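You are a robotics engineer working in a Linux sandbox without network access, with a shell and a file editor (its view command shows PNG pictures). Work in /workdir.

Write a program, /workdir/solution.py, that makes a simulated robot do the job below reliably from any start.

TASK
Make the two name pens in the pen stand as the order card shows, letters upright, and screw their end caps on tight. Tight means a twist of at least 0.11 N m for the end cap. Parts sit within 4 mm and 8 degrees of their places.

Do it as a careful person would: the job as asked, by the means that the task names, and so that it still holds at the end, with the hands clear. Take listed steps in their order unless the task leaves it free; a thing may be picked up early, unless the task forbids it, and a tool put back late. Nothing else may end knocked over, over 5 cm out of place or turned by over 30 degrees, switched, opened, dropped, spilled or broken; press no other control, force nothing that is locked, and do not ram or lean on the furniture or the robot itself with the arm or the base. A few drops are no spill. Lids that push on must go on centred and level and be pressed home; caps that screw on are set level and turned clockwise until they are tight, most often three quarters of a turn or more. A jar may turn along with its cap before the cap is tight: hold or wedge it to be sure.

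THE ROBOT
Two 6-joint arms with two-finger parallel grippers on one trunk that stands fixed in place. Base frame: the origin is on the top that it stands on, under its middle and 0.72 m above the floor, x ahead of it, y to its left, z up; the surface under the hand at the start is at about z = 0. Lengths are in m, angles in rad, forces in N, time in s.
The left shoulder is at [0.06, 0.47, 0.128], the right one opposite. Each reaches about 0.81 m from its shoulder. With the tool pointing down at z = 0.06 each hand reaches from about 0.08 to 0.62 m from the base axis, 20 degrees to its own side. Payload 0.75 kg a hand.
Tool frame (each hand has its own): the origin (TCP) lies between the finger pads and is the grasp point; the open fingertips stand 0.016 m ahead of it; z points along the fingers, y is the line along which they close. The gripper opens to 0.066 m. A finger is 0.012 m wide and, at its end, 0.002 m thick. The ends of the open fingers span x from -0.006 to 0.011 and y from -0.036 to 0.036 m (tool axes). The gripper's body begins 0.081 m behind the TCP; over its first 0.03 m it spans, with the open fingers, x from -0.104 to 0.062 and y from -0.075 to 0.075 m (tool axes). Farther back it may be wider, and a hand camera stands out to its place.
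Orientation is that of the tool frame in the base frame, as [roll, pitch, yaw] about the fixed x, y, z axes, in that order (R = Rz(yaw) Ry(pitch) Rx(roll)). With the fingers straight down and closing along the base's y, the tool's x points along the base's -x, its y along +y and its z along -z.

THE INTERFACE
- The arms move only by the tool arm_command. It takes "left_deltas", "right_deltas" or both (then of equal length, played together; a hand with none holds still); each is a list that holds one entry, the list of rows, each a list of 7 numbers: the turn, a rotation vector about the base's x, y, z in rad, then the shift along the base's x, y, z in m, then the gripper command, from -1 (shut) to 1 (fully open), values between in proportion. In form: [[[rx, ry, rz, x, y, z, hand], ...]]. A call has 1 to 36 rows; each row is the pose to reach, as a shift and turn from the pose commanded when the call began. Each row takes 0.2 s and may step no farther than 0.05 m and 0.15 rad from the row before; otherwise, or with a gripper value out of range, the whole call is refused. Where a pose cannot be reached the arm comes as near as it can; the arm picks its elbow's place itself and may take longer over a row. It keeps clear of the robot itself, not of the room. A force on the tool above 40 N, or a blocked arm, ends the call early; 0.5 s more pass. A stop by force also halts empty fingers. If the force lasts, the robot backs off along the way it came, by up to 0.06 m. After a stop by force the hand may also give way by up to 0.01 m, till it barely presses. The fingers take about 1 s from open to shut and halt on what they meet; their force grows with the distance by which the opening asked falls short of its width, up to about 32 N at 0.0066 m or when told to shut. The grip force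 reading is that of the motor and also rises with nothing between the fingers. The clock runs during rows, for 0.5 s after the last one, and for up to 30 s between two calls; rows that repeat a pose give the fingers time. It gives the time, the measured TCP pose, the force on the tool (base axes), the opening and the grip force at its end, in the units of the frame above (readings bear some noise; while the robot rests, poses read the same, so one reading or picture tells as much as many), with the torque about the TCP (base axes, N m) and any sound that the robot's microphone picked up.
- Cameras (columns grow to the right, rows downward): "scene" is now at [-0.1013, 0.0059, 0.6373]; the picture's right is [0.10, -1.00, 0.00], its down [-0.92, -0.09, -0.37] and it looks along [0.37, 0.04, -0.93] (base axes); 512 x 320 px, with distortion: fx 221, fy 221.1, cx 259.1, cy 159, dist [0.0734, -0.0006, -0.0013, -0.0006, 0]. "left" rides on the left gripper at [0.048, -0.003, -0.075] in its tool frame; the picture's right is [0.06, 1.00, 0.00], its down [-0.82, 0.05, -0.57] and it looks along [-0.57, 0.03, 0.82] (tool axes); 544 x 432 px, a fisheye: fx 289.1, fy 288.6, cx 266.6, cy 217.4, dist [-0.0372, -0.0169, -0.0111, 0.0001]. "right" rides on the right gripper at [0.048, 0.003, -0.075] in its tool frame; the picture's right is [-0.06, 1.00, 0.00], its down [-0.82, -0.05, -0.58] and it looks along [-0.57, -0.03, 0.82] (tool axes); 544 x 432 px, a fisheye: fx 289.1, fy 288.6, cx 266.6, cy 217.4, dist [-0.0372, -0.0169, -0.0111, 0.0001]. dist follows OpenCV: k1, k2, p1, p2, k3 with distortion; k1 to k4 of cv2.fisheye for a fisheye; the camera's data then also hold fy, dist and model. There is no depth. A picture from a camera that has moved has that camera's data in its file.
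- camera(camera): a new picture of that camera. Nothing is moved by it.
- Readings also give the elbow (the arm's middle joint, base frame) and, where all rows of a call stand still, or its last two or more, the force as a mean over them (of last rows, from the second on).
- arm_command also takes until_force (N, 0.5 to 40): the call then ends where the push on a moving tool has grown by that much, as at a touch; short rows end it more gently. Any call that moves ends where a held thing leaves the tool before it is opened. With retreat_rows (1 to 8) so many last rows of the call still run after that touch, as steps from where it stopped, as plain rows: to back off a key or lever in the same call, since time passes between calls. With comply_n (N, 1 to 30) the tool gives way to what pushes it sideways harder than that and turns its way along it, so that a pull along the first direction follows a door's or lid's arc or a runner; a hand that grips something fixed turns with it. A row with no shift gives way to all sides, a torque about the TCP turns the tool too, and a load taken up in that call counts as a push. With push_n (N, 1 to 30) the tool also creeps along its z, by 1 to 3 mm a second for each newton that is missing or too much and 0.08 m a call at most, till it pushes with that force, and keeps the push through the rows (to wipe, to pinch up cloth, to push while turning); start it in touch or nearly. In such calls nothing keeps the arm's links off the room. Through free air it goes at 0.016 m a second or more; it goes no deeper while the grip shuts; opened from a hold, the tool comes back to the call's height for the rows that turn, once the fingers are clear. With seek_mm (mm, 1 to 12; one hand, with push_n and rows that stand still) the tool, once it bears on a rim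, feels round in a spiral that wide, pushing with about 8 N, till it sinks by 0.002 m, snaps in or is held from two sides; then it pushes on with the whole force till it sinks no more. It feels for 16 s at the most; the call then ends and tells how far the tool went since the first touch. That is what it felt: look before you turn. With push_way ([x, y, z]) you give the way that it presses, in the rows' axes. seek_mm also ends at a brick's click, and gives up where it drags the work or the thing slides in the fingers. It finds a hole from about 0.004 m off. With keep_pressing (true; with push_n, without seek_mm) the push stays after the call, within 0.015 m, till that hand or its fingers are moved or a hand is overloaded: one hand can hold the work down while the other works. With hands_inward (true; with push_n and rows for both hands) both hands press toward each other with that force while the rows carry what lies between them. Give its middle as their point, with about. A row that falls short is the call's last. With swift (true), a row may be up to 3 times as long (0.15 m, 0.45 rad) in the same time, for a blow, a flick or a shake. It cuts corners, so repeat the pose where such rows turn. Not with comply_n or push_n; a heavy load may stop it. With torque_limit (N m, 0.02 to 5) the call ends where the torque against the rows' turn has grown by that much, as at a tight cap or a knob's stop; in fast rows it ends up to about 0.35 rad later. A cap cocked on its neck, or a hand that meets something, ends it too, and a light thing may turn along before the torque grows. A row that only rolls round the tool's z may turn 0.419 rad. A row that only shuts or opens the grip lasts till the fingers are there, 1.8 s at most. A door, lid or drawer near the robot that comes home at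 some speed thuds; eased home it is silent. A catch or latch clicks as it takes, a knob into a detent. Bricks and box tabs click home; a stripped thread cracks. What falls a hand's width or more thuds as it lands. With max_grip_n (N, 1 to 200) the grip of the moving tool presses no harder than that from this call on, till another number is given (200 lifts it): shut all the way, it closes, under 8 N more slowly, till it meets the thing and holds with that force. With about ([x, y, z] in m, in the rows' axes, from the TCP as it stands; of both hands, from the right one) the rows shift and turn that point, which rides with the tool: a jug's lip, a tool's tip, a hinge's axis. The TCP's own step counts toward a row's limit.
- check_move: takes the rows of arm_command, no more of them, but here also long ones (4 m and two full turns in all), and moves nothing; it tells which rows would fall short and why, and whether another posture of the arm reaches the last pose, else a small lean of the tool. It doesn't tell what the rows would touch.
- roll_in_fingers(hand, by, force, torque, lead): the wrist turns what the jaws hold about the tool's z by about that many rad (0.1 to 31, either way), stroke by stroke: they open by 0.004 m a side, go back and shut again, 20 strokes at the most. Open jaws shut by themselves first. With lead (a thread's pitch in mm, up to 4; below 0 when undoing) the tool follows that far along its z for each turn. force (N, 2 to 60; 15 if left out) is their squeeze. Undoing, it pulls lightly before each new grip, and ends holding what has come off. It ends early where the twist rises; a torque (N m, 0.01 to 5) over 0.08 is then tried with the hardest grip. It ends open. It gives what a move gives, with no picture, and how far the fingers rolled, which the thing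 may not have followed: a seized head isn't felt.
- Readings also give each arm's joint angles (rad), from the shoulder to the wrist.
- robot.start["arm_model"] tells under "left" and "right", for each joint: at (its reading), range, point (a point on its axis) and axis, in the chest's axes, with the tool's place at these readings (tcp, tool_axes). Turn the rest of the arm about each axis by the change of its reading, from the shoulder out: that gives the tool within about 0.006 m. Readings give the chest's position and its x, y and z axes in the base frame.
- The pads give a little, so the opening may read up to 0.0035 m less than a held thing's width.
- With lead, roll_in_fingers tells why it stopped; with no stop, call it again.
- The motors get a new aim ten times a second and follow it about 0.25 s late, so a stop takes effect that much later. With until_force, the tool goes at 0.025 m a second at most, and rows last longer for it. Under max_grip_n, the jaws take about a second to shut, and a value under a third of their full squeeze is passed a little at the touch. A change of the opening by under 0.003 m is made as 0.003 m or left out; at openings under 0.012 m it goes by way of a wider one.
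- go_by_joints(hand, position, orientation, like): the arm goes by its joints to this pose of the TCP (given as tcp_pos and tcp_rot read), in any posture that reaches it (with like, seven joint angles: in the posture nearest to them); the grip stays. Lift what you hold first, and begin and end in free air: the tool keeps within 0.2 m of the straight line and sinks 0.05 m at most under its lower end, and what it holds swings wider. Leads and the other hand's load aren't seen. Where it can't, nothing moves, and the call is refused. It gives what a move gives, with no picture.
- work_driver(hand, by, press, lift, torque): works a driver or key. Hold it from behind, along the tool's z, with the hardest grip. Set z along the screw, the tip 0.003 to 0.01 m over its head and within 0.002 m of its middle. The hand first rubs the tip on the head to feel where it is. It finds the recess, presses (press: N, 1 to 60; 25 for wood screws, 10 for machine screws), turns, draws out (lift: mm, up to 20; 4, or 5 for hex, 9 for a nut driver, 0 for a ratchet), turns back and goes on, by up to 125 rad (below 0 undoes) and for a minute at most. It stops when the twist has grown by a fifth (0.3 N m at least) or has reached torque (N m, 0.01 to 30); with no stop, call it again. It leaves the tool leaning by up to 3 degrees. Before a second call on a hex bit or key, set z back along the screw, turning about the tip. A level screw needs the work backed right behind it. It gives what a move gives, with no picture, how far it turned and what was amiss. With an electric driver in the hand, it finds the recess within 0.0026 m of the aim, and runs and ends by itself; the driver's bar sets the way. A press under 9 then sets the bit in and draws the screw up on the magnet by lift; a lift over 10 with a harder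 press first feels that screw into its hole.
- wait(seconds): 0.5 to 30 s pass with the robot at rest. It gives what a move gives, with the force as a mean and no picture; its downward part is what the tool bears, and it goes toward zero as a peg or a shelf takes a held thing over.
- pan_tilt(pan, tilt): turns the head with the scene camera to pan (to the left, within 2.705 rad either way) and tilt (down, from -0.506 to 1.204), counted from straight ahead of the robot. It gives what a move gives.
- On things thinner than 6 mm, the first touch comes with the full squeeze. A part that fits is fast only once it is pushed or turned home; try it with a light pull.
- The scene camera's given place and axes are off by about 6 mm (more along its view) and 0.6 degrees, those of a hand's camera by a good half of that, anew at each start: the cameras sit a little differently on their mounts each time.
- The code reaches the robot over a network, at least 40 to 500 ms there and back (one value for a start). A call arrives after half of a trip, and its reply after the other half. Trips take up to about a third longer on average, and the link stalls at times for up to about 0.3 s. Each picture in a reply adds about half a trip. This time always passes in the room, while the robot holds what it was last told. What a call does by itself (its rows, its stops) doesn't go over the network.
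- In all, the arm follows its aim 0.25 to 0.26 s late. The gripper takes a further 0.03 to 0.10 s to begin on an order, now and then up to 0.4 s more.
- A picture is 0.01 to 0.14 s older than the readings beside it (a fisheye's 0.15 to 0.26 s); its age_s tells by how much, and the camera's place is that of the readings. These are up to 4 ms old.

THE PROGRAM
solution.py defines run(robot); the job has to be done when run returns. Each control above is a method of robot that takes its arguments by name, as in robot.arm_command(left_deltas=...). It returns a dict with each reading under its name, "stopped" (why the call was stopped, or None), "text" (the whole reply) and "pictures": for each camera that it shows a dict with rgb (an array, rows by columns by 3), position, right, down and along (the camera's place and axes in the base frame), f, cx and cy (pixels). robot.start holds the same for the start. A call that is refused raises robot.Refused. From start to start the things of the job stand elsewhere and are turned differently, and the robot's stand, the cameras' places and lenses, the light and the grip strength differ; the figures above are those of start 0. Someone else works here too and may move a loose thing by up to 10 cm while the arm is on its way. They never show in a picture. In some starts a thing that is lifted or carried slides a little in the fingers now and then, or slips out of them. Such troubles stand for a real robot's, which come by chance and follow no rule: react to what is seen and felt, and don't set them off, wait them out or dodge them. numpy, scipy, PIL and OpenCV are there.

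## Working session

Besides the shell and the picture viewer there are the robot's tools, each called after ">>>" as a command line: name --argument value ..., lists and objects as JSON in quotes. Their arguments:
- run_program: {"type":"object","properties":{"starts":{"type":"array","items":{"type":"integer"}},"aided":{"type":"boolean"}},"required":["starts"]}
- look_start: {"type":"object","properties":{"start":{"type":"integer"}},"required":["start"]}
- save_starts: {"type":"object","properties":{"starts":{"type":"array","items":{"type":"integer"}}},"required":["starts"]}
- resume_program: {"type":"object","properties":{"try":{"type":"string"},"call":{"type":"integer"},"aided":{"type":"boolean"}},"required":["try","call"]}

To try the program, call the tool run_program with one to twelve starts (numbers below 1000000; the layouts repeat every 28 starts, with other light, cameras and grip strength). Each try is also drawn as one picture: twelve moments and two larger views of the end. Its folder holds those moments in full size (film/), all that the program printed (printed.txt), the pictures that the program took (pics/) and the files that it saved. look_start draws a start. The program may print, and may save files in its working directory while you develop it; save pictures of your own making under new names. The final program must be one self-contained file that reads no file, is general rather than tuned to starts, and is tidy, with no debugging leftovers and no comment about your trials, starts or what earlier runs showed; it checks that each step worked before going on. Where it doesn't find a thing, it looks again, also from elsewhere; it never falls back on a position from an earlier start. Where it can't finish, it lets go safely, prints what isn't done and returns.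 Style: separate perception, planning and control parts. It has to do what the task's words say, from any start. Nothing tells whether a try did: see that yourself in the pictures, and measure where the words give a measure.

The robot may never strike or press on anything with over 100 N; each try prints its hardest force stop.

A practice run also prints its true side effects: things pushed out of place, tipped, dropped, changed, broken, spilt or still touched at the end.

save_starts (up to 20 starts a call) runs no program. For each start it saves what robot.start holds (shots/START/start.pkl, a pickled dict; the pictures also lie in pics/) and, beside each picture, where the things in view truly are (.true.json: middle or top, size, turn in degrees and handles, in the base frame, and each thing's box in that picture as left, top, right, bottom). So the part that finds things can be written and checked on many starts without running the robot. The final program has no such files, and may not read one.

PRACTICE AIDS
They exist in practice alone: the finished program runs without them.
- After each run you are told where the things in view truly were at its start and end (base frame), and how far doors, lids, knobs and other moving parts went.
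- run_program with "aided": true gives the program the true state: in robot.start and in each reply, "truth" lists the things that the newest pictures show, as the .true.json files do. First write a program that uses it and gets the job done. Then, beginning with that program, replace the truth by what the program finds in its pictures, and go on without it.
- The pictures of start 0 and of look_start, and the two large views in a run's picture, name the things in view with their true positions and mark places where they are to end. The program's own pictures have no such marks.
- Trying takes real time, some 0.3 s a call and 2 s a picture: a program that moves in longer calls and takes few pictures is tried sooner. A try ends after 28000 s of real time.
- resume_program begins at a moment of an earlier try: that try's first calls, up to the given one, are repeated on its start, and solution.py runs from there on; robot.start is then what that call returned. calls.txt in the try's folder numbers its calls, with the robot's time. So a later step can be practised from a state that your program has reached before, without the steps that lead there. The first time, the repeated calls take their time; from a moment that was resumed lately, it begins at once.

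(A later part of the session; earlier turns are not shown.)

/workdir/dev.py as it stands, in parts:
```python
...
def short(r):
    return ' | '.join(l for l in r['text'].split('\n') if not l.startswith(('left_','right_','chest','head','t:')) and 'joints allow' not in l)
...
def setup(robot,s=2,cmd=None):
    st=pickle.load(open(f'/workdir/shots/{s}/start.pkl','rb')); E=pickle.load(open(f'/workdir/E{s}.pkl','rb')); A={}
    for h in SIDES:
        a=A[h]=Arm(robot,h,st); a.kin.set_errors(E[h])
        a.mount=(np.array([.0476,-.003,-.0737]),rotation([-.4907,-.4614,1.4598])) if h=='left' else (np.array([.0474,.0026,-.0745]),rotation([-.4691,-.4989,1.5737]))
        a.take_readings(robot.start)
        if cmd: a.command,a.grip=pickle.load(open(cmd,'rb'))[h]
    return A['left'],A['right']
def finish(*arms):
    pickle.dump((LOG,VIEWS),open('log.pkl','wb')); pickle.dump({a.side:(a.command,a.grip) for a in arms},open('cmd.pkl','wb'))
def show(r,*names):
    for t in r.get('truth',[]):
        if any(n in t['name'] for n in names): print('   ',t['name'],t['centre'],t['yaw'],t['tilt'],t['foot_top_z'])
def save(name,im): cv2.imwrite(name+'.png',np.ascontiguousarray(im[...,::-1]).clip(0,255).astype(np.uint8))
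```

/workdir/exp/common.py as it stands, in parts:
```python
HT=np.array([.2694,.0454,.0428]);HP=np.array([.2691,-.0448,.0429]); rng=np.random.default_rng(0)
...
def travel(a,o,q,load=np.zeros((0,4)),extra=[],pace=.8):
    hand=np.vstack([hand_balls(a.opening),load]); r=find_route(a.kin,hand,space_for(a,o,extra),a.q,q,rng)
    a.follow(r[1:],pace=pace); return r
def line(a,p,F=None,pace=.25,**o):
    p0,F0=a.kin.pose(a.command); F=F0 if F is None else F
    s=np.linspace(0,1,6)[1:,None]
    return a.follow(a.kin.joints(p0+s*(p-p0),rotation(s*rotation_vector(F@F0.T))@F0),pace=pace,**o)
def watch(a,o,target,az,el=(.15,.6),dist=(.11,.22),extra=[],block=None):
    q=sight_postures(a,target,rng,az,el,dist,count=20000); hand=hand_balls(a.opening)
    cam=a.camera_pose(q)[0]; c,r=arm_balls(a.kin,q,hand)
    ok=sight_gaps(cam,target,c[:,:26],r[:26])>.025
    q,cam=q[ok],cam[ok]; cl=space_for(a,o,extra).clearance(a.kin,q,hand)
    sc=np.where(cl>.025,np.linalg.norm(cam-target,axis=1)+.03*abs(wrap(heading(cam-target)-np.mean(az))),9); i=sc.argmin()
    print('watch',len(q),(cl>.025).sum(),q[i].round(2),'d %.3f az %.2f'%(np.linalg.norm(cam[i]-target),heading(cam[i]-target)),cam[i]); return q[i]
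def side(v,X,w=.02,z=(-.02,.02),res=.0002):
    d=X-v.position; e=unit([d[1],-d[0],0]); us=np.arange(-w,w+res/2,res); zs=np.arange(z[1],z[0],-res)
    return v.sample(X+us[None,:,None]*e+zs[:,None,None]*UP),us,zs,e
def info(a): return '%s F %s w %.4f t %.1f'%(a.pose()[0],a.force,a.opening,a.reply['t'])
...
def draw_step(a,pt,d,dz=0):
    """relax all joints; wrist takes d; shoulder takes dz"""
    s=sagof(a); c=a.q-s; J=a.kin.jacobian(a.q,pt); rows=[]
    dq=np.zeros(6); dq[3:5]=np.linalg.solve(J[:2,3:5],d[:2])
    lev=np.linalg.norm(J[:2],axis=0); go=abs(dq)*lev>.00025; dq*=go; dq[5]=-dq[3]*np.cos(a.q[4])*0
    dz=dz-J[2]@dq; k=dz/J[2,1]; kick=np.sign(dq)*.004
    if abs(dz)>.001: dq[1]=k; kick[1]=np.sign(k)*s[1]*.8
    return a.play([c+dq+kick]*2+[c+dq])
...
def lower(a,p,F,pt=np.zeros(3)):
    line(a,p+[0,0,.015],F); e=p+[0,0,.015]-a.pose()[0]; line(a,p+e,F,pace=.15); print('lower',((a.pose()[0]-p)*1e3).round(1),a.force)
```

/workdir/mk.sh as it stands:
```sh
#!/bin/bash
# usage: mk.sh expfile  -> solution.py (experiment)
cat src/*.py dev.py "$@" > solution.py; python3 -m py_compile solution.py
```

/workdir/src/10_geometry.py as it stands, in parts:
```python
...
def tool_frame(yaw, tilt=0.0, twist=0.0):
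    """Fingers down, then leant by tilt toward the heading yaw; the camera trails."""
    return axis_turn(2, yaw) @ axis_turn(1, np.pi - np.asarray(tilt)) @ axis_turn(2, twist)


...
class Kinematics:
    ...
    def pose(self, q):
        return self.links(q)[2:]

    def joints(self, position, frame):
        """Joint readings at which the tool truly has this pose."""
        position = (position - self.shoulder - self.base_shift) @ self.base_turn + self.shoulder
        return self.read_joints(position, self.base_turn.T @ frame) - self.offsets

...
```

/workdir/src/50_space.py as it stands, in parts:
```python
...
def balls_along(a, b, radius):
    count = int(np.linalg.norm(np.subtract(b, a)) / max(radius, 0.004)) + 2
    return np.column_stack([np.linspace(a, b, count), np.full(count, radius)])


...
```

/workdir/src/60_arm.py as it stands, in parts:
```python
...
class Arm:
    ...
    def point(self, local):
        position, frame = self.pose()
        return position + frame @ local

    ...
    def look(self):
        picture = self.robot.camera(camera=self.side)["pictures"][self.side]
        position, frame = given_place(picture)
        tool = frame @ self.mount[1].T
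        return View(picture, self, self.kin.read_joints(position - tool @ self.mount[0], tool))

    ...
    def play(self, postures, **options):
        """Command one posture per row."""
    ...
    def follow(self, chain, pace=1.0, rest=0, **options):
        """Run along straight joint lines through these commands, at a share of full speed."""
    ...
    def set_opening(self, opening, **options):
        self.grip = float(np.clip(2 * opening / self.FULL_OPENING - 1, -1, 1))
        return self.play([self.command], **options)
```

```bash
cd /workdir; for f in exp/p1.py exp/p2.py exp/p3.py exp/b1.py exp/b2.py exp/c1.py exp/c2.py exp/c3.py; do echo "### $f"; cat $f; done; cat mont.py geo0.py; ls runs
```

```text
### exp/p1.py
def run(robot):
    L,R=setup(robot,2)
    for a in (L,R): a.jump(a.q)
    F=tool_frame(np.pi/2,-.5); g=np.array([.302,-.265-.095+.013+.036,.0055]); tip=np.array([.003,0,.0105])
    p=g-F@tip; print(p)
    R.grip=0.; travel(R,L,R.kin.joints(p+[0,0,.04],F)); line(R,p+[0,0,.015]); e=p+[0,0,.015]-R.pose()[0]; print(e)
    line(R,p+e); print(info(R)); R.set_opening(0); print(info(R))
    P,Fr=R.pose(); bot=Fr.T@(np.array([P[0],-.265-.095+.013,.0055])-P); ax=Fr.T@[0,1,0]; print(bot,ax)
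    load=balls_along(bot-.012*ax,bot+.178*ax,.007)
    line(R,p+[0,0,.08],pace=.4)
    F=tool_frame(.6,1.07); q=R.kin.joints(HT+[0,0,.02]-F@bot,F)
    c,r=arm_balls(R.kin,q,np.vstack([hand_balls(.011),load]))
    travel(L,R,watch(L,R,HT+[0,0,.015],(.6+np.pi/2-.3,.6+np.pi/2+.3),extra=[np.c_[c,r]]))
    travel(R,L,R.kin.joints(HT+[0,0,.045]-F@bot,F),load)
    line(R,HT+[0,0,.02]-F@bot); print(info(R),R.point(bot)-HT)
    ims=[]
    for i in range(10):
        A=[];b=[];row=[];lean=[]
        for a in (L,R):
            v=a.look(); e=sideways(v,HT)
            h=fit_outline([v],HOLE,HT,np.eye(3),shifts(X*.003,Y*.003),dark)
            f=fit_outline([v],BARREL,R.point(bot),np.eye(3),shifts(e*.005,UP*.004)+turns(np.cross(UP,e)*.1),teal,lambda v,p,n:n[:,2]<.5)
            A.append(e[:2]); b.append((h.position-f.position)@e); lean.append((f.frame[:,2]@e,f.position[2]-HT[2],h.score,f.score))
            row.append(draw(v,HT,[(HOLE,h),(BARREL,f)],z=(-.008,.04),res=.00015))
        d=np.linalg.solve(A,b); print(i,'err',d*1e3,'seen-read',(HT[:2]-d-R.point(bot)[:2])*1e3,np.array(lean).round(4).tolist(),((R.q-R.command)*1e3).round(0)); ims.append(np.hstack(row))
        if np.linalg.norm(d)<.0002 and i>2: break
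        R.play([R.command+nudge(R,bot,d)*.9])
    save('al',np.hstack([ims[0],ims[-1]]))
    pickle.dump((bot,ax),open('pen.pkl','wb')); finish(L,R)
### exp/p2.py
def run(robot):
    L,R=setup(robot,2,'/workdir/runs/016_start2/cmd.pkl'); bot,ax=pickle.load(open('/workdir/runs/016_start2/pen.pkl','rb'))
    ims=[]; H={}
    def measure(first=False):
        A=[];b=[];row=[];lean=[]
        for a in (L,R):
            v=a.look(); e=sideways(v,HT)
            if first: H[a]=fit_outline([v],HOLE,HT,np.eye(3),shifts(X*.003,Y*.003),dark)
            h=H[a]
            f=fit_outline([v],BARREL,R.point(bot),np.eye(3),shifts(e*.005,UP*.004)+turns(np.cross(UP,e)*.1)+swelling(.0007),teal,lambda v,p,n:n[:,2]<.5)
            A.append(e[:2]); b.append((h.position-f.position)@e); lean.append(f.position[2]-HT[2])
            row.append(draw(v,HT,[(HOLE,h),(BARREL,f)],z=(-.008,.03),res=.0002))
        d=np.linalg.solve(A,b); print('err',(d*1e3).round(2),np.array(lean).round(4).tolist(),((R.q-R.command)*1e3).round(0),R.force,'%.4f'%(R.point(bot)[2]-HT[2])); ims.append(np.hstack(row)); return d
    d=measure(True); z=lambda:R.point(bot)[2]-HT[2]
    for att in range(4):
        for i in range(14):
            if np.linalg.norm(d)<.0004 and z()<.003: break
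            draw_step(R,bot,d,.0015-z()); d=measure()
        print('down'); draw_step(R,bot,np.zeros(2),-.008); d=measure()
        if z()<-.0035: break
    else: return
    for k in range(2): line(R,R.kin.pose(R.command)[0]-[0,0,.009],pace=.1); print(info(R),z())
    R.set_opening(.02); print(info(R)); R.set_opening(.04)
    line(R,R.kin.pose(R.command)[0]-R.pose()[1][:,2]*.05)
    save('al',np.hstack(ims[-4:]))
    T=HT+[0,0,.15]; pen=[balls_along(HT,T,.01)]
    travel(L,R,watch(L,R,T,(1.8,2.4),extra=pen),extra=pen); travel(R,L,watch(R,L,T,(-2.9,-2.2),extra=pen),extra=pen)
    vs=[L.look(),R.look()]; save('tip',np.hstack([side(v,T,.012,(-.02,.012),.00008)[0] for v in vs]))
    print(info(L)); finish(L,R)
### exp/p3.py
def run(robot):
    L,R=setup(robot,2); a=R
    L.jump(L.q); R.jump(R.q); L.follow([L.kin.joints(np.array([.3,.35,.2]),tool_frame(-.5))])
    res={}
    sag=np.array([0,.012,.008,0,0,0])
    for name,F in (('vert',tool_frame(1.2,0)),('tilt',tool_frame(1.57,.6))):
        P=np.array([.27,-.02,.2]); q=a.kin.joints(P,F); print(name,q)
        for mode in ('cart','sh','shrelax','gbj','push','wait','relax'):
            out=[]
            for i in range(16):
                a.follow([a.kin.joints(P+[0,0,.025],F)]); line(a,P,pace=.3); a.play([a.command])
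                p0=a.pose()[0]; q0=a.q.copy(); z=np.zeros(3)
                if mode=='cart': a.play([a.kin.joints(P-[0,0,.005],F)])
                if mode=='sh': shoulder(a,z,-.005,1)
                if mode in('shrelax','relax'):
                    c=a.q-sag
                    if mode=='shrelax': c[1]=a.command[1]+.01
                    a.play([c])
                if mode=='gbj':
                    c=a.q-sag; c[1]=a.command[1]+.01; a.jump(c)
                if mode=='push':
                    a.play([a.command],push_n=1,push_way=[0,0,-1]); 
                if mode=='wait': a.take_readings(robot.wait(seconds=15))
                out.append(np.r_[a.pose()[0]-p0,a.q-q0,p0-P]*1e3)
                if mode=='push': a.jump(a.q)
            o=np.array(out); res[name,mode]=o
            print(mode,'mean',o.mean(0)[:3].round(2),'sd',o.std(0)[:3].round(2),'dq',o.mean(0)[3:9].round(1),o.std(0)[3:9].round(1),'arr',o.mean(0)[9:].round(1),o.std(0)[9:].round(1))
    pickle.dump(res,open('res.pkl','wb')); finish(L,R)
### exp/b1.py
def run(robot):
    L,R=setup(robot,2,'/workdir/runs/021_start2/cmd.pkl')
    T=HT+[0,0,.15]; rod=find_rod([L.look(),R.look()],T); print(rod.position,rod.frame[:,2],rod.score); T=rod.position
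    pen=[balls_along(HT,T,.01)]
    c=np.array([.336,.289,.0075]); yaw=np.radians(173-180); F=tool_frame(yaw,.6); tip=np.array([.003,0,.011]); p=c+[0,0,.001]-F@tip
    L.grip=0.; travel(L,R,L.kin.joints(p+[0,0,.04],F),extra=pen); lower(L,p,F); L.set_opening(0); print(info(L))
    P,Fr=L.pose(); mid=Fr.T@(c-P); mid[1]=0; BF=Fr.T@axis_turn(2,yaw); print(mid)
    line(L,p+[0,0,.05]); F=tool_frame(-np.pi/2,.6); q=L.kin.joints(T+[0,0,.012]-F@mid,F); print(q)
    cc,r=arm_balls(L.kin,q,hand_balls(.015))
    travel(R,L,watch(R,L,T,(2.9,3.5),extra=pen+[np.c_[cc,r]]),extra=pen)
    travel(L,R,L.kin.joints(T+[0,0,.045]-F@mid,F),extra=pen); line(L,T+[0,0,.016]-F@mid)
    vs=[L.look(),R.look()]; rod=find_rod(vs,T,.003)
    cube=fit_outline(vs,CUBE,L.point(mid),L.pose()[1]@BF,shifts(*np.eye(3)*.003)+turns(*np.eye(3)*.08)+swelling(.0004),white,not_hidden(L))
    print(rod,cube,L.point(mid))
    save('m',np.hstack([draw(v,T,[(ROD,rod),(CUBE,cube)],z=(-.01,.03),res=.0001) for v in vs]))
    pickle.dump((T,mid,BF),open('b.pkl','wb')); finish(L,R)
### exp/b2.py
def run(robot):
    L,R=setup(robot,2,'/workdir/runs/022_start2/cmd.pkl'); T,mid,BF=pickle.load(open('/workdir/runs/022_start2/b.pkl','rb'))
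    F=tool_frame(-np.pi/2,.6); ims=[]; T=np.array([.267,.049,.192]); mid=mid+F.T@[.0003,-.001,-.002]
    for i,(dx,dy) in enumerate([(0,0),(1,0),(-1,0),(0,1),(0,-1),(1.5,0),(-1.5,0),(0,1.5),(0,-1.5),(2,0),(0,2),(-2,0),(0,-2),(3,0),(0,3)]):
        line(L,T+[0,0,.05]-F@mid,F,pace=.3)
        vs=[L.look(),R.look()]; rod=find_rod(vs,T,.006); T=rod.position; goal=T+[dx*.001,dy*.001,.0075+.003]
        line(L,goal+[0,0,.008]-F@mid,F)
        for k in range(8):
            e=goal-L.point(mid)
            if np.linalg.norm(e[:2])<.0004 and abs(e[2])<.0015: break
            draw_step(L,mid,e,e[2])
        p0=L.point(mid); im0=side(R.look(),T,.012,(-.008,.018),.00015)[0]
        draw_step(L,mid,np.zeros(2),-.009); p1=L.point(mid)
        print(i,k,'tip',((T-HT)*1e3).round(1),'before',((p0-T)*1e3).round(1),'after',((p1-T)*1e3).round(1),L.force)
        ims.append(np.vstack([im0]+[side(a.look(),T,.012,(-.008,.018),.00015)[0] for a in (R,L)]))
    save('m',np.hstack(ims)); finish(L,R)
### exp/c1.py
def run(robot):
    L,R=setup(robot,2,'/workdir/runs/021_start2/cmd.pkl')
    T=HT+[0,0,.15]; rod=find_rod([L.look(),R.look()],T); print(rod.position,rod.frame[:,2],rod.score); T=rod.position
    pen=[balls_along(HT,T,.01)]
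    travel(L,R,L.kin.joints(np.array([.25,.35,.2]),tool_frame(-.5)),extra=pen)
    tip=np.array([.0015,0,.0115]); ims=[]
    def pick(a,o,c,yaw):
        F=tool_frame(yaw); p=c+[0,0,.002]-F@tip
        a.grip=0.; travel(a,o,a.kin.joints(p+[0,0,.05],F),extra=pen); ims.append(side(a.look(),c,.015,(-.015,.015),.00012)[0]); lower(a,p,F); ims.append(side(a.look(),c,.015,(-.015,.015),.00012)[0]); a.set_opening(0); print(info(a))
        P,Fr=a.pose(); mid=Fr.T@(c-P); mid[1]=0; print(mid); ims.append(side(a.look(),c,.015,(-.015,.015),.00012)[0]); line(a,p+[0,0,.05]); return mid
    mid=pick(R,L,np.array([.173,-.311,.007]),1.)
    c=np.array([.17,.03,.007]); F=tool_frame(1.2); p=c-F@mid; travel(R,L,R.kin.joints(p+[0,0,.05],F),extra=pen); lower(R,p,F); c=R.point(mid); c[2]=.007; R.set_opening(.03); line(R,p+[0,0,.05])
    # holder
    G=HT+[0,0,.02]; F=tool_frame(.6,1.1); ph=G-F@[.003,0,.010]; R.set_opening(.04); travel(R,L,R.kin.joints(ph+[0,-.15,.15],F),extra=pen)
    mid=pick(L,R,c,-1.2)
    F=tool_frame(-1.2); travel(L,R,L.kin.joints(T+[0,0,.06]-F@mid,F),extra=pen); line(L,T+[0,0,.027]-F@mid)
    travel(R,L,R.kin.joints(ph-.05*level(np.array(.6)),tool_frame(.6,1.1)),extra=pen)
    ims.append(side(L.look(),T+[0,0,.012],.015,(-.015,.015),.00012)[0]); print(info(L),L.q); R.look()
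    save('m',np.hstack(ims)); pickle.dump((T,mid,ph),open('b.pkl','wb')); finish(L,R)
### exp/c2.py
def run(robot):
    L,R=setup(robot,2,'/workdir/runs/024_start2/cmd.pkl'); T,mid,ph=pickle.load(open('/workdir/runs/024_start2/b.pkl','rb'))
    pen=[balls_along(HT,T,.01)]; tip=np.array([.0015,0,.0115]); ims=[]
    L.grip=0.; travel(L,R,L.kin.joints(np.array([.16,.12,.15]),tool_frame(-1.2)),extra=pen)
    r=robot.camera(camera='left'); show(r,'cap'); r2=robot.camera(camera='scene'); show(r2,'cap')
    c=np.array(max([t for t in r['truth']+r2['truth'] if 'cap' in t['name']],key=lambda t:t['centre'][1])['centre'])
    hold=R.command.copy(); travel(R,L,R.kin.joints(ph+[0,-.25,.15],tool_frame(.6,1.1)),extra=pen)
    def pick(a,o,c,yaw):
        F=tool_frame(yaw); p=c+[0,0,.002]-F@tip
        a.grip=0.; travel(a,o,a.kin.joints(p+[0,0,.05],F),extra=pen); lower(a,p,F);  a.set_opening(0); print(info(a))
        P,Fr=a.pose(); mid=Fr.T@(c-P); mid[1]=0; print(mid); ims.append(side(a.look(),c,.015,(-.015,.015),.00012)[0]); line(a,p+[0,0,.05]); return mid
    mid=pick(L,R,c,-1.2)
    F=tool_frame(-1.2); travel(L,R,L.kin.joints(T+[0,0,.06]-F@mid,F),extra=pen); line(L,T+[0,0,.027]-F@mid)
    travel(R,L,hold,extra=pen)
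    ims.append(side(L.look(),T+[0,0,.012],.015,(-.025,.02),.00018)[0]); print(info(L),L.q)
    save('m',np.hstack([i[:250] for i in ims])); pickle.dump((T,mid,ph),open('b.pkl','wb')); finish(L,R)
### exp/c3.py
def run(robot):
    L,R=setup(robot,2,'/workdir/runs/025_start2/cmd.pkl'); T,mid,ph=pickle.load(open('/workdir/runs/025_start2/b.pkl','rb')); T=np.array([.2675,.049,.192])
    ims=[]
    def snap():
        r=robot.camera(camera='right'); show(r,'teal','cap'); 
        v=R.look(); ims.append(np.vstack([side(v,T,.02,(-.02,.025),.0002)[0],side(v,HT,.02,(0,.045),.0002)[0]]))
    goal=T+[0,0,.007+.003]
    for k in range(8):
        e=goal-L.point(mid); print((e*1e3).round(1))
        if np.linalg.norm(e[:2])<.0005 and abs(e[2])<.002: break
        draw_step(L,mid,e,e[2])
    snap()
    for i in range(2): draw_step(L,mid,np.zeros(2),-.007); print('down',((L.point(mid)-T)*1e3).round(1),L.force)
    snap()
    r=L.take_readings(robot.roll_in_fingers(hand='left',by=3.,lead=.5,torque=.15)); print(short(r),((L.point(mid)-T)*1e3).round(1),info(L),L.q)
    snap()
    F=tool_frame(.6,1.1); line(R,ph,F,pace=.2); print(((R.pose()[0]-ph)*1e3).round(1)); R.set_opening(0); print(info(R)); snap()
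    for i in range(2):
        r=L.take_readings(robot.roll_in_fingers(hand='left',by=12.,lead=.5,torque=.15)); print(short(r),((L.point(mid)-T)*1e3).round(1),info(L),L.q,r['left_torque']); snap()
    save('m',np.hstack(ims)); finish(L,R)
import sys,cv2,numpy as np,glob,os
# usage: mont.py out cols scale files...
def mont(out,files,cols=3,scale=1.,crop=None,flip=True):
    ims=[]
    for f in files:
        im=cv2.imread(f)
        hand=im.shape[:2]==(432,544)
        if hand and flip: im=im[::-1,::-1]
        if crop is not None and hand: im=im[crop[1]:crop[3],crop[0]:crop[2]]
        im=cv2.resize(np.ascontiguousarray(im),None,fx=scale,fy=scale,interpolation=cv2.INTER_CUBIC if scale>=1 else cv2.INTER_AREA)
        cv2.putText(im,os.path.basename(f)[:-4],(3,14),0,.5,(0,255,255),1); ims.append(im)
    H=max(i.shape[0] for i in ims);W=max(i.shape[1] for i in ims)
    rows=(len(ims)+cols-1)//cols
    o=np.zeros((rows*H,cols*W,3),np.uint8)
    for k,im in enumerate(ims): o[k//cols*H:k//cols*H+im.shape[0],k%cols*W:k%cols*W+im.shape[1]]=im
    cv2.imwrite(out,o)
if __name__=='__main__':
    a=sys.argv[1:]; crop=None
    if a[0].startswith('c='): crop=[int(x) for x in a[0][2:].split(',')]; a=a[1:]
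    mont('v/'+a[0]+'.png',a[3:],int(a[1]),float(a[2]),crop)
from base0 import *
import json
from scipy.optimize import least_squares
def camR(c): return Rot.from_matrix(np.array([c['right'],c['down'],c['along']]).T).as_matrix()
def proj(c,X,p=None,R=None):
    if p is None: p=np.array(c['position']);R=camR(c)
    v=(np.atleast_2d(X)-p)@R; k=c['dist']
    if c['model']=='fisheye':
        r=np.hypot(v[:,0],v[:,1]); th=np.arctan2(r,v[:,2]); t2=np.minimum(th,1.15)**2
        d=th*(1+t2*(k[0]+t2*(k[1]+t2*(k[2]+t2*k[3]))))/np.maximum(r,1e-12); x=v[:,0]*d;y=v[:,1]*d
    else:
        a=v[:,0]/v[:,2];b=v[:,1]/v[:,2];r2=a*a+b*b;s=1+r2*(k[0]+r2*(k[1]+r2*k[4]))
        x=a*s+2*k[2]*a*b+k[3]*(r2+2*a*a);y=b*s+k[2]*(r2+2*b*b)+2*k[3]*a*b
    return np.c_[c['cx']+c['f']*x,c['cy']+c['fy']*y]
def truth(s):
    seen={}
    for c in ['scene','left','right']:
        for t in json.load(open(f'shots/{s%28}/pics/000_{c}.true.json'))['things']: seen[(t['name'],tuple(t['centre']))]=t
    return list(seen.values())
def pics(run):
    log=pickle.load(open(run+'/log.pkl','rb')); out=[]; last=None
    for tag,cmd,r in log:
        if cmd is None:
            (h,c),=r['pictures'].items(); out.append((h,c,last,lc))
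        else: last=r; lc=cmd
    return out
def topview(c,p,R,z=0,x=(-.05,.55),y=(-.45,.45),res=.001):
    xs=np.arange(x[1],x[0],-res);ys=np.arange(y[1],y[0],-res);X,Y=np.meshgrid(xs,ys,indexing='ij')
    uv=proj(c,np.c_[X.ravel(),Y.ravel(),np.full(X.size,z)],p,R).reshape(*X.shape,2).astype(np.float32)
    return cv2.remap(c['rgb'],uv[...,0],uv[...,1],cv2.INTER_LINEAR)
002_start1
004_start0
005_start0
006_start2
007_start2
008_start2
009_start2
010_start2
011_start2
012_start2
013_start2
014_start2
015_start2
016_start2
017_start2
018_start2
019_start2
020_start2
021_start2
022_start2
023_start2
024_start2
025_start2
026_start2
```

View /workdir/start0/pics/000_scene.png

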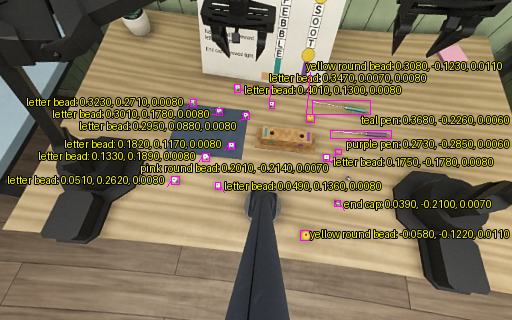

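```bash
cd /workdir; cat runs/026_start2/printed.txt | cut -c1-400; cat > exp/c4.py <<'EOF'
def run(robot):
    L,R=setup(robot,2,'/workdir/runs/025_start2/cmd.pkl'); T,mid,ph=pickle.load(open('/workdir/runs/025_start2/b.pkl','rb')); T=np.array([.2675,.049,.192])
    ims=[]
    def snap():
        v=L.look(); ims.append(side(v,T,.02,(-.02,.025),.0002)[0])
    goal=T+[0,0,.007+.003]
    for k in range(8):
        e=goal-L.point(mid)
        if np.linalg.norm(e[:2])<.0005 and abs(e[2])<.002: break
        draw_step(L,mid,e,e[2])
    snap()
    for i in range(2): draw_step(L,mid,np.zeros(2),-.007); print('down',((L.point(mid)-T)*1e3).round(1),L.force)
    snap()
    F=tool_frame(.6,1.1); line(R,ph,F,pace=.2); print(((R.pose()[0]-ph)*1e3).round(1)); R.set_opening(0); print(info(R)); snap()
    tot=0
    for s in range(3):
        while L.command[5]<2.6:
            c=L.command.copy(); c[5]+=.4; r=L.follow([c]); tot+=.4
            print('%.1f tw %.2f defl %.3f'%(tot,L.q[5],L.command[5]-L.q[5]),r['left_torque'],r['right_torque'],((L.point(mid*[0,0,1])-T)*1e3).round(1),L.force,'%.4f'%L.opening,short(r)[:100] if 'ound' in r['text'] else '')
        snap()
        L.set_opening(.026); c=L.command.copy(); c[5]=-2.2; L.follow([c]); snap(); L.set_opening(0); print('regrip',info(L))
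    save('m',np.hstack(ims)); finish(L,R)
EOF
./mk.sh exp/common.py exp/c4.py
```

```text
[-1.8  1.3 -2. ]
[-0.1 -0.3 -0.8]
    teal pen [0.27, 0.047, 0.099] -172.0 1 [0.004, 0.194]
    end cap [0.105, -0.269, 0.007] 154.0 0 [0.0, 0.014]
down [1.1 0.3 7.4] [0.  0.3 0.2]
down [ 1.5 -0.1  7.2] [-0.9  1.5  4.2]
    teal pen [0.271, 0.047, 0.099] -171.0 1 [0.004, 0.194]
    end cap [0.105, -0.269, 0.007] 154.0 0 [0.0, 0.014]
fingers rolled: 3.002 | strokes: 3 [ 2.7 -2.4 10. ] [0.2692 0.0439 0.2132] F [ 1.9 -3.3  2.3] w 0.0407 t 152.6 [-1.1197  0.5201  0.8671  0.0377  1.8419  1.0263]
    teal pen [0.272, 0.043, 0.099] 165.0 2 [0.004, 0.194]
    end cap [0.105, -0.269, 0.007] 154.0 0 [0.0, 0.014]
[-3.6 -4.4 -8.8]
[0.2602 0.0388 0.0616] F [-0.2 -4.1  0.9] w 0.0100 t 155.9
    teal pen [0.271, 0.046, 0.099] 153.0 1 [0.004, 0.194]
    end cap [0.105, -0.269, 0.007] 154.0 0 [0.0, 0.014]
fingers rolled: 1.623 | strokes: 5 | stopped: the arm has no room for the strokes [ 4.6 -3.4  9.7] [0.2709 0.0468 0.2131] F [ 3.5 -4.4  3.1] w 0.0126 t 193.8 [-1.1218  0.5209  0.8666  0.0575  1.8515  3.059 ] [0.0, -0.1, 0.0]
    teal pen [0.272, 0.046, 0.099] 153.0 1 [0.004, 0.194]
    end cap [0.105, -0.269, 0.007] 154.0 0 [0.0, 0.014]
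fingers rolled: 1.763 | strokes: 4 | stopped: the arm has no room for the strokes [ 5.2 -2.1 11. ] [0.2707 0.0472 0.2144] F [-1.1  2.4  0.7] w 0.0122 t 261.2 [-1.1203  0.5229  0.8592  0.0537  1.86    2.5537] [0.06, 0.05, -0.03]
    teal pen [0.272, 0.046, 0.099] 153.0 1 [0.004, 0.194]
    end cap [0.105, -0.269, 0.007] 154.0 0 [0.0, 0.014]
```

>>> resume_program --try "025_start2" --call 115 --aided true

```text
start 2: the program ran to its end; ended at 207 s after 59 calls; force stops 0; side effects: bead pen0 is still touched; bead cap1 is still touched; picture: runs/027_start2/film.png
truly, at the start (base frame, m): teal pen middle [0.302, -0.265, 0.006], turned 180.0 degrees; letter bead middle [0.365, 0.041, 0.008], turned 6.0 degrees; letter bead middle [0.287, 0.193, 0.008], turned -123.0 degrees; letter bead middle [0.274, 0.147, 0.008], turned -139.0 degrees; letter bead middle [0.163, 0.142, 0.008], turned 24.0 degrees; letter bead middle [0.362, 0.081, 0.008], turned 112.0 degrees; letter bead middle [0.38, -0.049, 0.008], turned -133.0 degrees; pink round bead middle [0.123, -0.031, 0.007], turned 83.0 degrees; purple pen middle [0.376, -0.255, 0.006], turned -179.0 degrees; yellow round bead middle [0.435, 0.027, 0.011], turned 15.0 degrees; letter bead middle [0.336, 0.289, 0.008], turned 173.0 degrees; letter bead middle [0.108, 0.288, 0.008], turned -69.0 degrees; letter bead middle [0.405, 0.157, 0.008], turned 41.0 degrees; letter bead middle [0.275, -0.134, 0.008], turned -150.0 degrees; yellow round bead middle [0.448, -0.118, 0.011], turned 35.0 degrees; end cap middle [0.105, -0.269, 0.007], turned 154.0 degrees
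truly, at the end (base frame, m): teal pen middle [0.272, 0.044, 0.099], turned -144.0 degrees; letter bead middle [0.365, 0.041, 0.008], turned 6.0 degrees; letter bead middle [0.287, 0.193, 0.008], turned -123.0 degrees; letter bead middle [0.274, 0.147, 0.008], turned -139.0 degrees; letter bead middle [0.163, 0.142, 0.008], turned 24.0 degrees; letter bead middle [0.362, 0.081, 0.008], turned 112.0 degrees; letter bead middle [0.38, -0.049, 0.008], turned -133.0 degrees; pink round bead middle [0.123, -0.031, 0.007], turned 83.0 degrees; purple pen middle [0.376, -0.255, 0.006], turned -179.0 degrees; yellow round bead middle [0.435, 0.027, 0.011], turned 15.0 degrees; letter bead middle [0.336, 0.289, 0.008], turned 173.0 degrees; letter bead middle [0.108, 0.288, 0.008], turned -69.0 degrees; letter bead middle [0.405, 0.157, 0.008], turned 41.0 degrees; letter bead middle [0.275, -0.134, 0.008], turned -150.0 degrees; yellow round bead middle [0.448, -0.118, 0.011], turned 35.0 degrees; end cap middle [0.105, -0.269, 0.007], turned 154.0 degrees
1.8 -1.6  2.6] [-2.3  3.9  1.4] 0.0129 
5.2 tw 0.19 defl 0.008 [0.12, -0.1, 0.02] [0.06, 0.11, -0.13] [ 2.9 -1.9  2.4] [-1.4  2.9  2.5] 0.0129 
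5.6 tw 0.59 defl 0.007 [-0.13, -0.21, -0.05] [0.07, 0.06, -0.23] [ 3.3 -1.6  2.3] [-2.5  4.4  0. ] 0.0129 
6.0 tw 0.99 defl 0.008 [0.12, -0.1, 0.01] [0.04, 0.05, 0.02] [ 3.8 -1.6  2.2] [ 1.6 -2.   4.8] 0.0129 
6.4 tw 1.40 defl 0.004 [-0.16, -0.2, 0.04] [0.02, -0.01, -0.21] [ 4.2 -1.9  2.1] [ 0.9 -1.   1.5] 0.0129 
6.8 tw 1.79 defl 0.009 [-0.3, -0.16, 0.04] [0.02, -0.08, -0.14] [ 4.1 -1.5  2.1] [-3.3  9.   0.7] 0.0129 
7.2 tw 2.19 defl 0.006 [0.0, 0.06, -0.04] [0.07, -0.07, -0.14] [ 4.  -2.2  1.9] [ 0.6 -0.1  2.3] 0.0129 
7.6 tw 2.60 defl 0.002 [0.07, 0.0, -0.01] [0.01, -0.01, -0.16] [ 3.9 -2.5  2. ] [ 0.6 -1.3  3.9] 0.0122 
8.0 tw 2.99 defl 0.007 [0.14, 0.0, -0.01] [-0.08, -0.02, -0.09] [ 3.1 -2.8  2. ] [ 3.3 -5.2  5.8] 0.0122 
regrip [0.2688 0.0449 0.2048] F [-0.4  0.   1.2] w 0.0129 t 179.3
8.4 tw -1.81 defl 0.007 [-0.24, -0.2, 0.0] [-0.03, 0.14, 0.04] [ 0.1 -3.7  1.7] [-3.4  7.2  0.9] 0.0126 
8.8 tw -1.41 defl 0.007 [0.1, -0.03, 0.06] [0.07, 0.11, 0.14] [-0.3 -3.7  1.7] [ 1.6 -3.1  5.8] 0.0122 
9.2 tw -1.00 defl 0.003 [-0.25, -0.05, 0.03] [0.0, 0.11, -0.13] [-0.5 -3.2  1.8] [-4.3  7.4 -0.1] 0.0122 
9.6 tw -0.60 defl 0.004 [-0.06, -0.05, 0.01] [0.1, 0.04, -0.1] [-0.5 -2.1  1.9] [-1.7  2.1  3.2] 0.0122 
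10.0 tw -0.21 defl 0.010 [0.01, -0.02, 0.01] [0.09, 0.01, -0.06] [ 0.2 -1.   2. ] [-2.7  4.   2. ] 0.0118 
10.4 tw 0.19 defl 0.008 [0.01, -0.13, 0.02] [0.13, 0.11, -0.02] [ 1.1 -0.9  2.1] [-4.2  9.2  0.4] 0.0118 
10.8 tw 0.59 defl 0.010 [-0.09, -0.14, 0.05] [0.18, 0.07, -0.13] [ 2.5 -0.8  2. ] [-3.9  9.  -0.1] 0.0118 
11.2 tw 0.99 defl 0.007 [0.15, -0.07, 0.01] [0.07, 0.04, -0.15] [ 3.9 -0.6  1.8] [-0.4  2.2  0.1] 0.0118 
11.6 tw 1.40 defl 0.002 [-0.13, -0.16, 0.03] [0.12, 0.0, -0.13] [ 5.1 -1.5  1.9] [-0.8  2.2  1.4] 0.0118 
12.0 tw 1.80 defl 0.002 [-0.01, 0.02, 0.03] [0.03, -0.07, -0.13] [ 5.  -1.5  1.8] [-0.1 -0.2  0.9] 0.0115 
STOP stopped in row 3 (left hand): the held thing left the tool; the commanded pose is now the measured one
12.4 tw 2.20 defl 0.000 [-0.17, 0.02, -0.01] [-0.05, 0.03, 0.09] [ 6.7 -1.6  2.9] [-1.1  2.8 -1.6] 0.0000 
12.8 tw 2.60 defl 0.001 [-0.17, -0.08, 0.02] [-0.09, -0.03, 0.01] [ 7.4 -1.   3.3] [-3.3  6.7 -4.7] 0.0000 
13.2 tw 2.99 defl 0.004 [-0.1, -0.12, 0.04] [-0.04, -0.09, 0.07] [7.9 0.6 4.2] [-3.3  5.3 -3.3] 0.0000 
regrip [0.2737 0.0457 0.2038] F [ 3.6 -6.9  3.4] w 0.0129 t 207.4
```

```bash
cd /workdir; head -20 runs/027_start2/printed.txt | cut -c1-300; python3 mont.py a 1 1 runs/027_start2/m.png
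```

```text
down [0.6 0.2 7.3] [ 1.6 -2.2  5.2]
down [ 1.  -0.3  7.3] [-4.9  8.2  1. ]
[-0.8 -5.2 -8.1]
[0.2598 0.0388 0.0625] F [-2.  -5.3  1.9] w 0.0115 t 133.0
0.4 tw 0.52 defl 0.009 [0.02, -0.02, 0.01] [-0.09, 0.09, 0.01] [ 1.7 -3.2  7. ] [-2.6  3.5  2.6] 0.0122 
0.8 tw 0.93 defl 0.005 [0.1, -0.14, 0.05] [-0.01, 0.18, 0.11] [ 1.7 -3.2  6.9] [ 0.9 -1.7  7.8] 0.0122 
1.2 tw 1.32 defl 0.009 [0.03, -0.08, 0.05] [0.1, 0.08, 0.17] [ 1.  -3.3  6.8] [-0.6 -1.8  9.2] 0.0122 
1.6 tw 1.73 defl 0.006 [0.14, 0.01, 0.03] [0.12, 0.13, 0.19] [ 0.4 -3.6  7. ] [ 0.4 -3.8 12.8] 0.0122 
2.0 tw 2.13 defl 0.005 [-0.11, -0.08, 0.01] [0.19, 0.14, 0.15] [ 0.2 -3.1  7.1] [-5.1  8.   2.3] 0.0122 
2.4 tw 2.52 defl 0.009 [-0.13, -0.02, 0.07] [0.04, 0.03, 0.06] [ 0.5 -1.8  7.1] [-4.3  5.9  2.8] 0.0122 
2.8 tw 2.93 defl 0.006 [0.08, -0.06, 0.03] [0.12, 0.04, 0.03] [ 1.3 -1.   6.8] [-3.1  4.7  6.1] 0.0122 
regrip [0.2694 0.046  0.2059] F [-4.9  8.5 -0.3] w 0.0133 t 152.3
3.2 tw -1.81 defl 0.007 [-0.23, -0.27, 0.02] [0.01, 0.17, 0.11] [ 1.4 -2.6  2.6] [-4.6  8.3  0.4] 0.0133 
3.6 tw -1.41 defl 0.009 [-0.22, -0.08, 0.03] [0.04, 0.04, -0.17] [ 1.3 -2.7  2.6] [-3.7  7.4  0.3] 0.0133 
4.0 tw -1.01 defl 0.008 [0.08, -0.01, 0.06] [0.02, -0.01, -0.13] [ 1.2 -2.6  2.5] [ 1.7 -4.7  8. ] 0.0133 
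4.4 tw -0.61 defl 0.008 [-0.17, -0.06, 0.01] [0.01, 0.0, -0.2] [ 1.4 -1.8  2.6] [-4.1 10.6  0. ] 0.0129 
4.8 tw -0.21 defl 0.007 [0.12, 0.0, 0.02] [0.07, 0.06, -0.1] [ 1.8 -1.6  2.6] [-2.3  3.9  1.4] 0.0129 
5.2 tw 0.19 defl 0.008 [0.12, -0.1, 0.02] [0.06, 0.11, -0.13] [ 2.9 -1.9  2.4] [-1.4  2.9  2.5] 0.0129 
5.6 tw 0.59 defl 0.007 [-0.13, -0.21, -0.05] [0.07, 0.06, -0.23] [ 3.3 -1.6  2.3] [-2.5  4.4  0. ] 0.0129 
6.0 tw 0.99 defl 0.008 [0.12, -0.1, 0.01] [0.04, 0.05, 0.02] [ 3.8 -1.6  2.2] [ 1.6 -2.   4.8] 0.0129 
```

View /workdir/v/a.png

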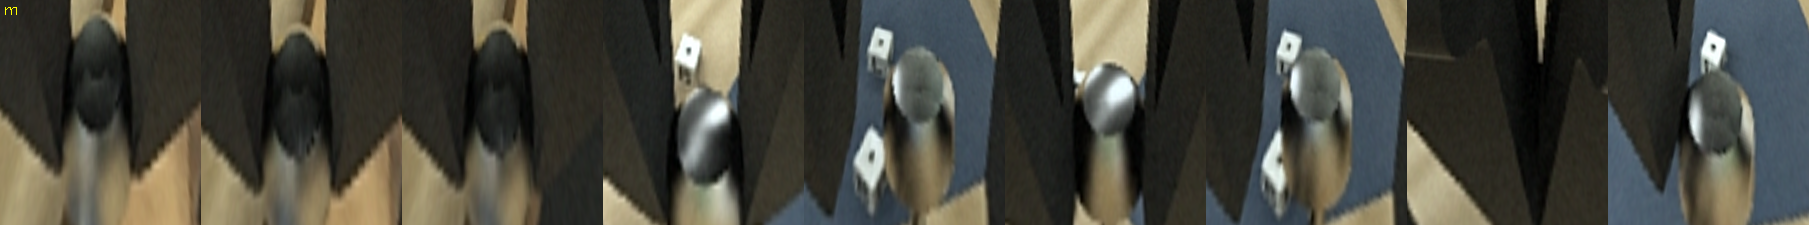

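```bash
cd /workdir; tail -1 runs/027_start2/calls.txt | cut -c1-100; cat > exp/c5.py <<'EOF'
def run(robot):
    L,R=setup(robot,2,'/workdir/runs/027_start2/cmd.pkl'); T,mid,ph=pickle.load(open('/workdir/runs/025_start2/b.pkl','rb')); T=np.array([.2675,.049,.192])
    pen=[balls_along(HT,T+[0,0,.012],.01)]
    L.set_opening(.04); r=robot.camera(camera='left'); print([t for t in r['truth'] if 'cap' in t['name'] or 'pen' in t['name']])
    line(L,L.pose()[0]+[0,0,.05]); r=robot.camera(camera='left'); show(r,'cap','teal')
    travel(L,R,watch(L,R,T,(1.5,2.4),el=(-.1,.2),extra=pen),extra=pen)
    r=robot.camera(camera='left'); show(r,'cap','teal'); v=L.look()
    save('m',side(v,T,.02,(-.03,.025),.00008)[0]); finish(L,R)
EOF
./mk.sh exp/common.py exp/c5.py
```

```text
174 207.4 s arm_command
```

>>> resume_program --try "027_start2" --call 174 --aided true

```text
start 2: the program ran to its end; ended at 222 s after 8 calls; force stops 0; side effects: bead pen0 is still touched; picture: runs/028_start2/film.png
truly, at the start (base frame, m): teal pen middle [0.302, -0.265, 0.006], turned 180.0 degrees; letter bead middle [0.365, 0.041, 0.008], turned 6.0 degrees; letter bead middle [0.287, 0.193, 0.008], turned -123.0 degrees; letter bead middle [0.274, 0.147, 0.008], turned -139.0 degrees; letter bead middle [0.163, 0.142, 0.008], turned 24.0 degrees; letter bead middle [0.362, 0.081, 0.008], turned 112.0 degrees; letter bead middle [0.38, -0.049, 0.008], turned -133.0 degrees; pink round bead middle [0.123, -0.031, 0.007], turned 83.0 degrees; purple pen middle [0.376, -0.255, 0.006], turned -179.0 degrees; yellow round bead middle [0.435, 0.027, 0.011], turned 15.0 degrees; letter bead middle [0.336, 0.289, 0.008], turned 173.0 degrees; letter bead middle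 [0.108, 0.288, 0.008], turned -69.0 degrees; letter bead middle [0.405, 0.157, 0.008], turned 41.0 degrees; letter bead middle [0.275, -0.134, 0.008], turned -150.0 degrees; yellow round bead middle [0.448, -0.118, 0.011], turned 35.0 degrees; end cap middle [0.105, -0.269, 0.007], turned 154.0 degrees
truly, at the end (base frame, m): teal pen middle [0.271, 0.046, 0.099], turned -143.0 degrees; letter bead middle [0.287, 0.193, 0.008], turned -123.0 degrees; letter bead middle [0.274, 0.147, 0.008], turned -139.0 degrees; letter bead middle [0.163, 0.142, 0.008], turned 24.0 degrees; letter bead middle [0.362, 0.081, 0.008], turned 112.0 degrees; letter bead middle [0.38, -0.049, 0.008], turned -133.0 degrees; pink round bead middle [0.123, -0.031, 0.007], turned 83.0 degrees; purple pen middle [0.376, -0.255, 0.006], turned -179.0 degrees; yellow round bead middle [0.435, 0.027, 0.011], turned 15.0 degrees; letter bead middle [0.336, 0.289, 0.008], turned 173.0 degrees; letter bead middle [0.108, 0.288, 0.008], turned -69.0 degrees; letter bead middle [0.405, 0.157, 0.008], turned 41.0 degrees; letter bead middle [0.275, -0.134, 0.008], turned -150.0 degrees; yellow round bead middle [0.448, -0.118, 0.011], turned 35.0 degrees; end cap middle [0.105, -0.269, 0.007], turned 154.0 degrees; end cap middle [0.272, 0.047, 0.197], turned -148.0 degrees
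[{'name': 'teal pen', 'centre': [0.272, 0.045, 0.099], 'size': [0.013, 0.011, 0.19], 'yaw': -143.0, 'tilt': 1, 'foot_top_z': [0.004, 0.194]}, {'name': 'purple pen', 'centre': [0.376, -0.255, 0.006], 'size': [0.013, 0.011, 0.19], 'yaw': -179.0, 'tilt': 90, 'foot_top_z': [-0.003, 0.014]}, {'name': 'end cap', 'centre': [0.105, -0.269, 0.007], 'size': [0.014, 0.014, 0.014], 'yaw': 154.0, 'tilt': 0, 'foot_top_z': [0.0, 0.014]}]
    teal pen [0.271, 0.045, 0.099] -143.0 1 [0.004, 0.194]
    end cap [0.105, -0.269, 0.007] 154.0 0 [0.0, 0.014]
watch 4820 4098 [-0.76  0.2   2.34 -2.39  1.56  1.82] d 0.115 az 1.90 [0.2308 0.1575 0.1873]
    teal pen [0.271, 0.046, 0.099] -143.0 1 [0.004, 0.194]
    end cap [0.105, -0.269, 0.007] 154.0 0 [0.0, 0.014]
```

```bash
cd /workdir; python3 mont.py a 1 1 runs/028_start2/m.png; cat runs/028_start2/calls.txt | tail -3; ls runs/028_start2 runs/028_start2/film
```

```text
180 222.1 s arm_command
181 222.2 s camera
182 222.2 s camera
runs/028_start2:
calls.txt
cmd.pkl
film
film.png
log.pkl
m.png
pics
printed.txt
solution.py

runs/028_start2/film:
00_126s.png
01_133s.png
02_140s.png
03_150s.png
04_158s.png
05_167s.png
06_177s.png
07_186s.png
08_197s.png
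09_207s.png
10_219s.png
11_222s.png
```

View /workdir/v/a.png

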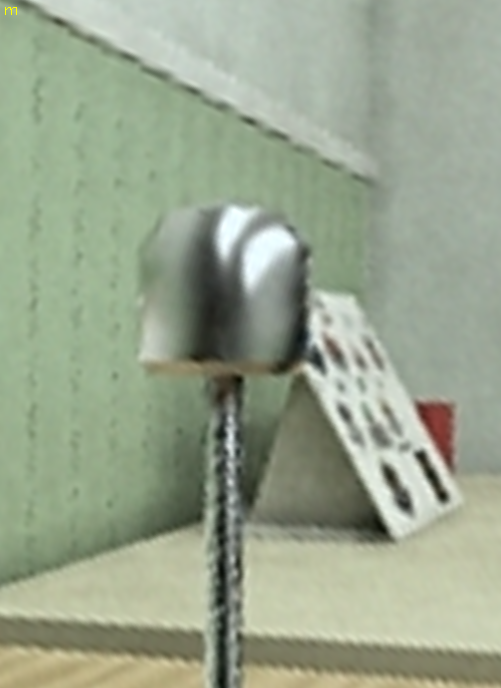

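```bash
cd /workdir; cat > exp/c6.py <<'EOF'
def twist(a,by,step=.4,**o):
    n=int(np.ceil(abs(by)/step)); return a.play([a.command+np.eye(6)[5]*by*(i+1)/n for i in range(n)],**o)
def run(robot):
    L,R=setup(robot,2,'/workdir/runs/028_start2/cmd.pkl'); C=np.array([.272,.047,.197]); mid=np.array([0,0,.0115])
    pen=[balls_along(HT,C+[0,0,.005],.01)]; ims=[]
    F=tool_frame(-1.2,0,-2.2); L.grip=-.1; travel(L,R,L.kin.joints(C+[0,0,.04]-F@mid,F),extra=pen); lower(L,C-F@mid,F)
    def snap(): ims.append(side(L.look(),L.point(mid),.015,(-.02,.02),.0002)[0])
    for s in range(4):
        snap(); L.set_opening(0); print('grip',info(L),((L.point(mid)-C)*1e3).round(1)); 
        for k in range(4):
            r=twist(L,1.2,.3); print('tw %.2f defl %.3f'%(L.q[5],L.command[5]-L.q[5]),r['left_torque'][2],((L.point(mid)-C)*1e3).round(1),L.force,'%.4f'%L.opening,short(r)[:100])
        snap(); L.set_opening(.026); twist(L,-4.8)
    line(L,L.pose()[0]+[0,0,.05]); travel(L,R,watch(L,R,C,(1.5,2.4),el=(-.1,.2),extra=pen),extra=pen)
    save('m',np.hstack(ims)); finish(L,R)
EOF
./mk.sh exp/common.py exp/c6.py
```

```text
(no output)
```

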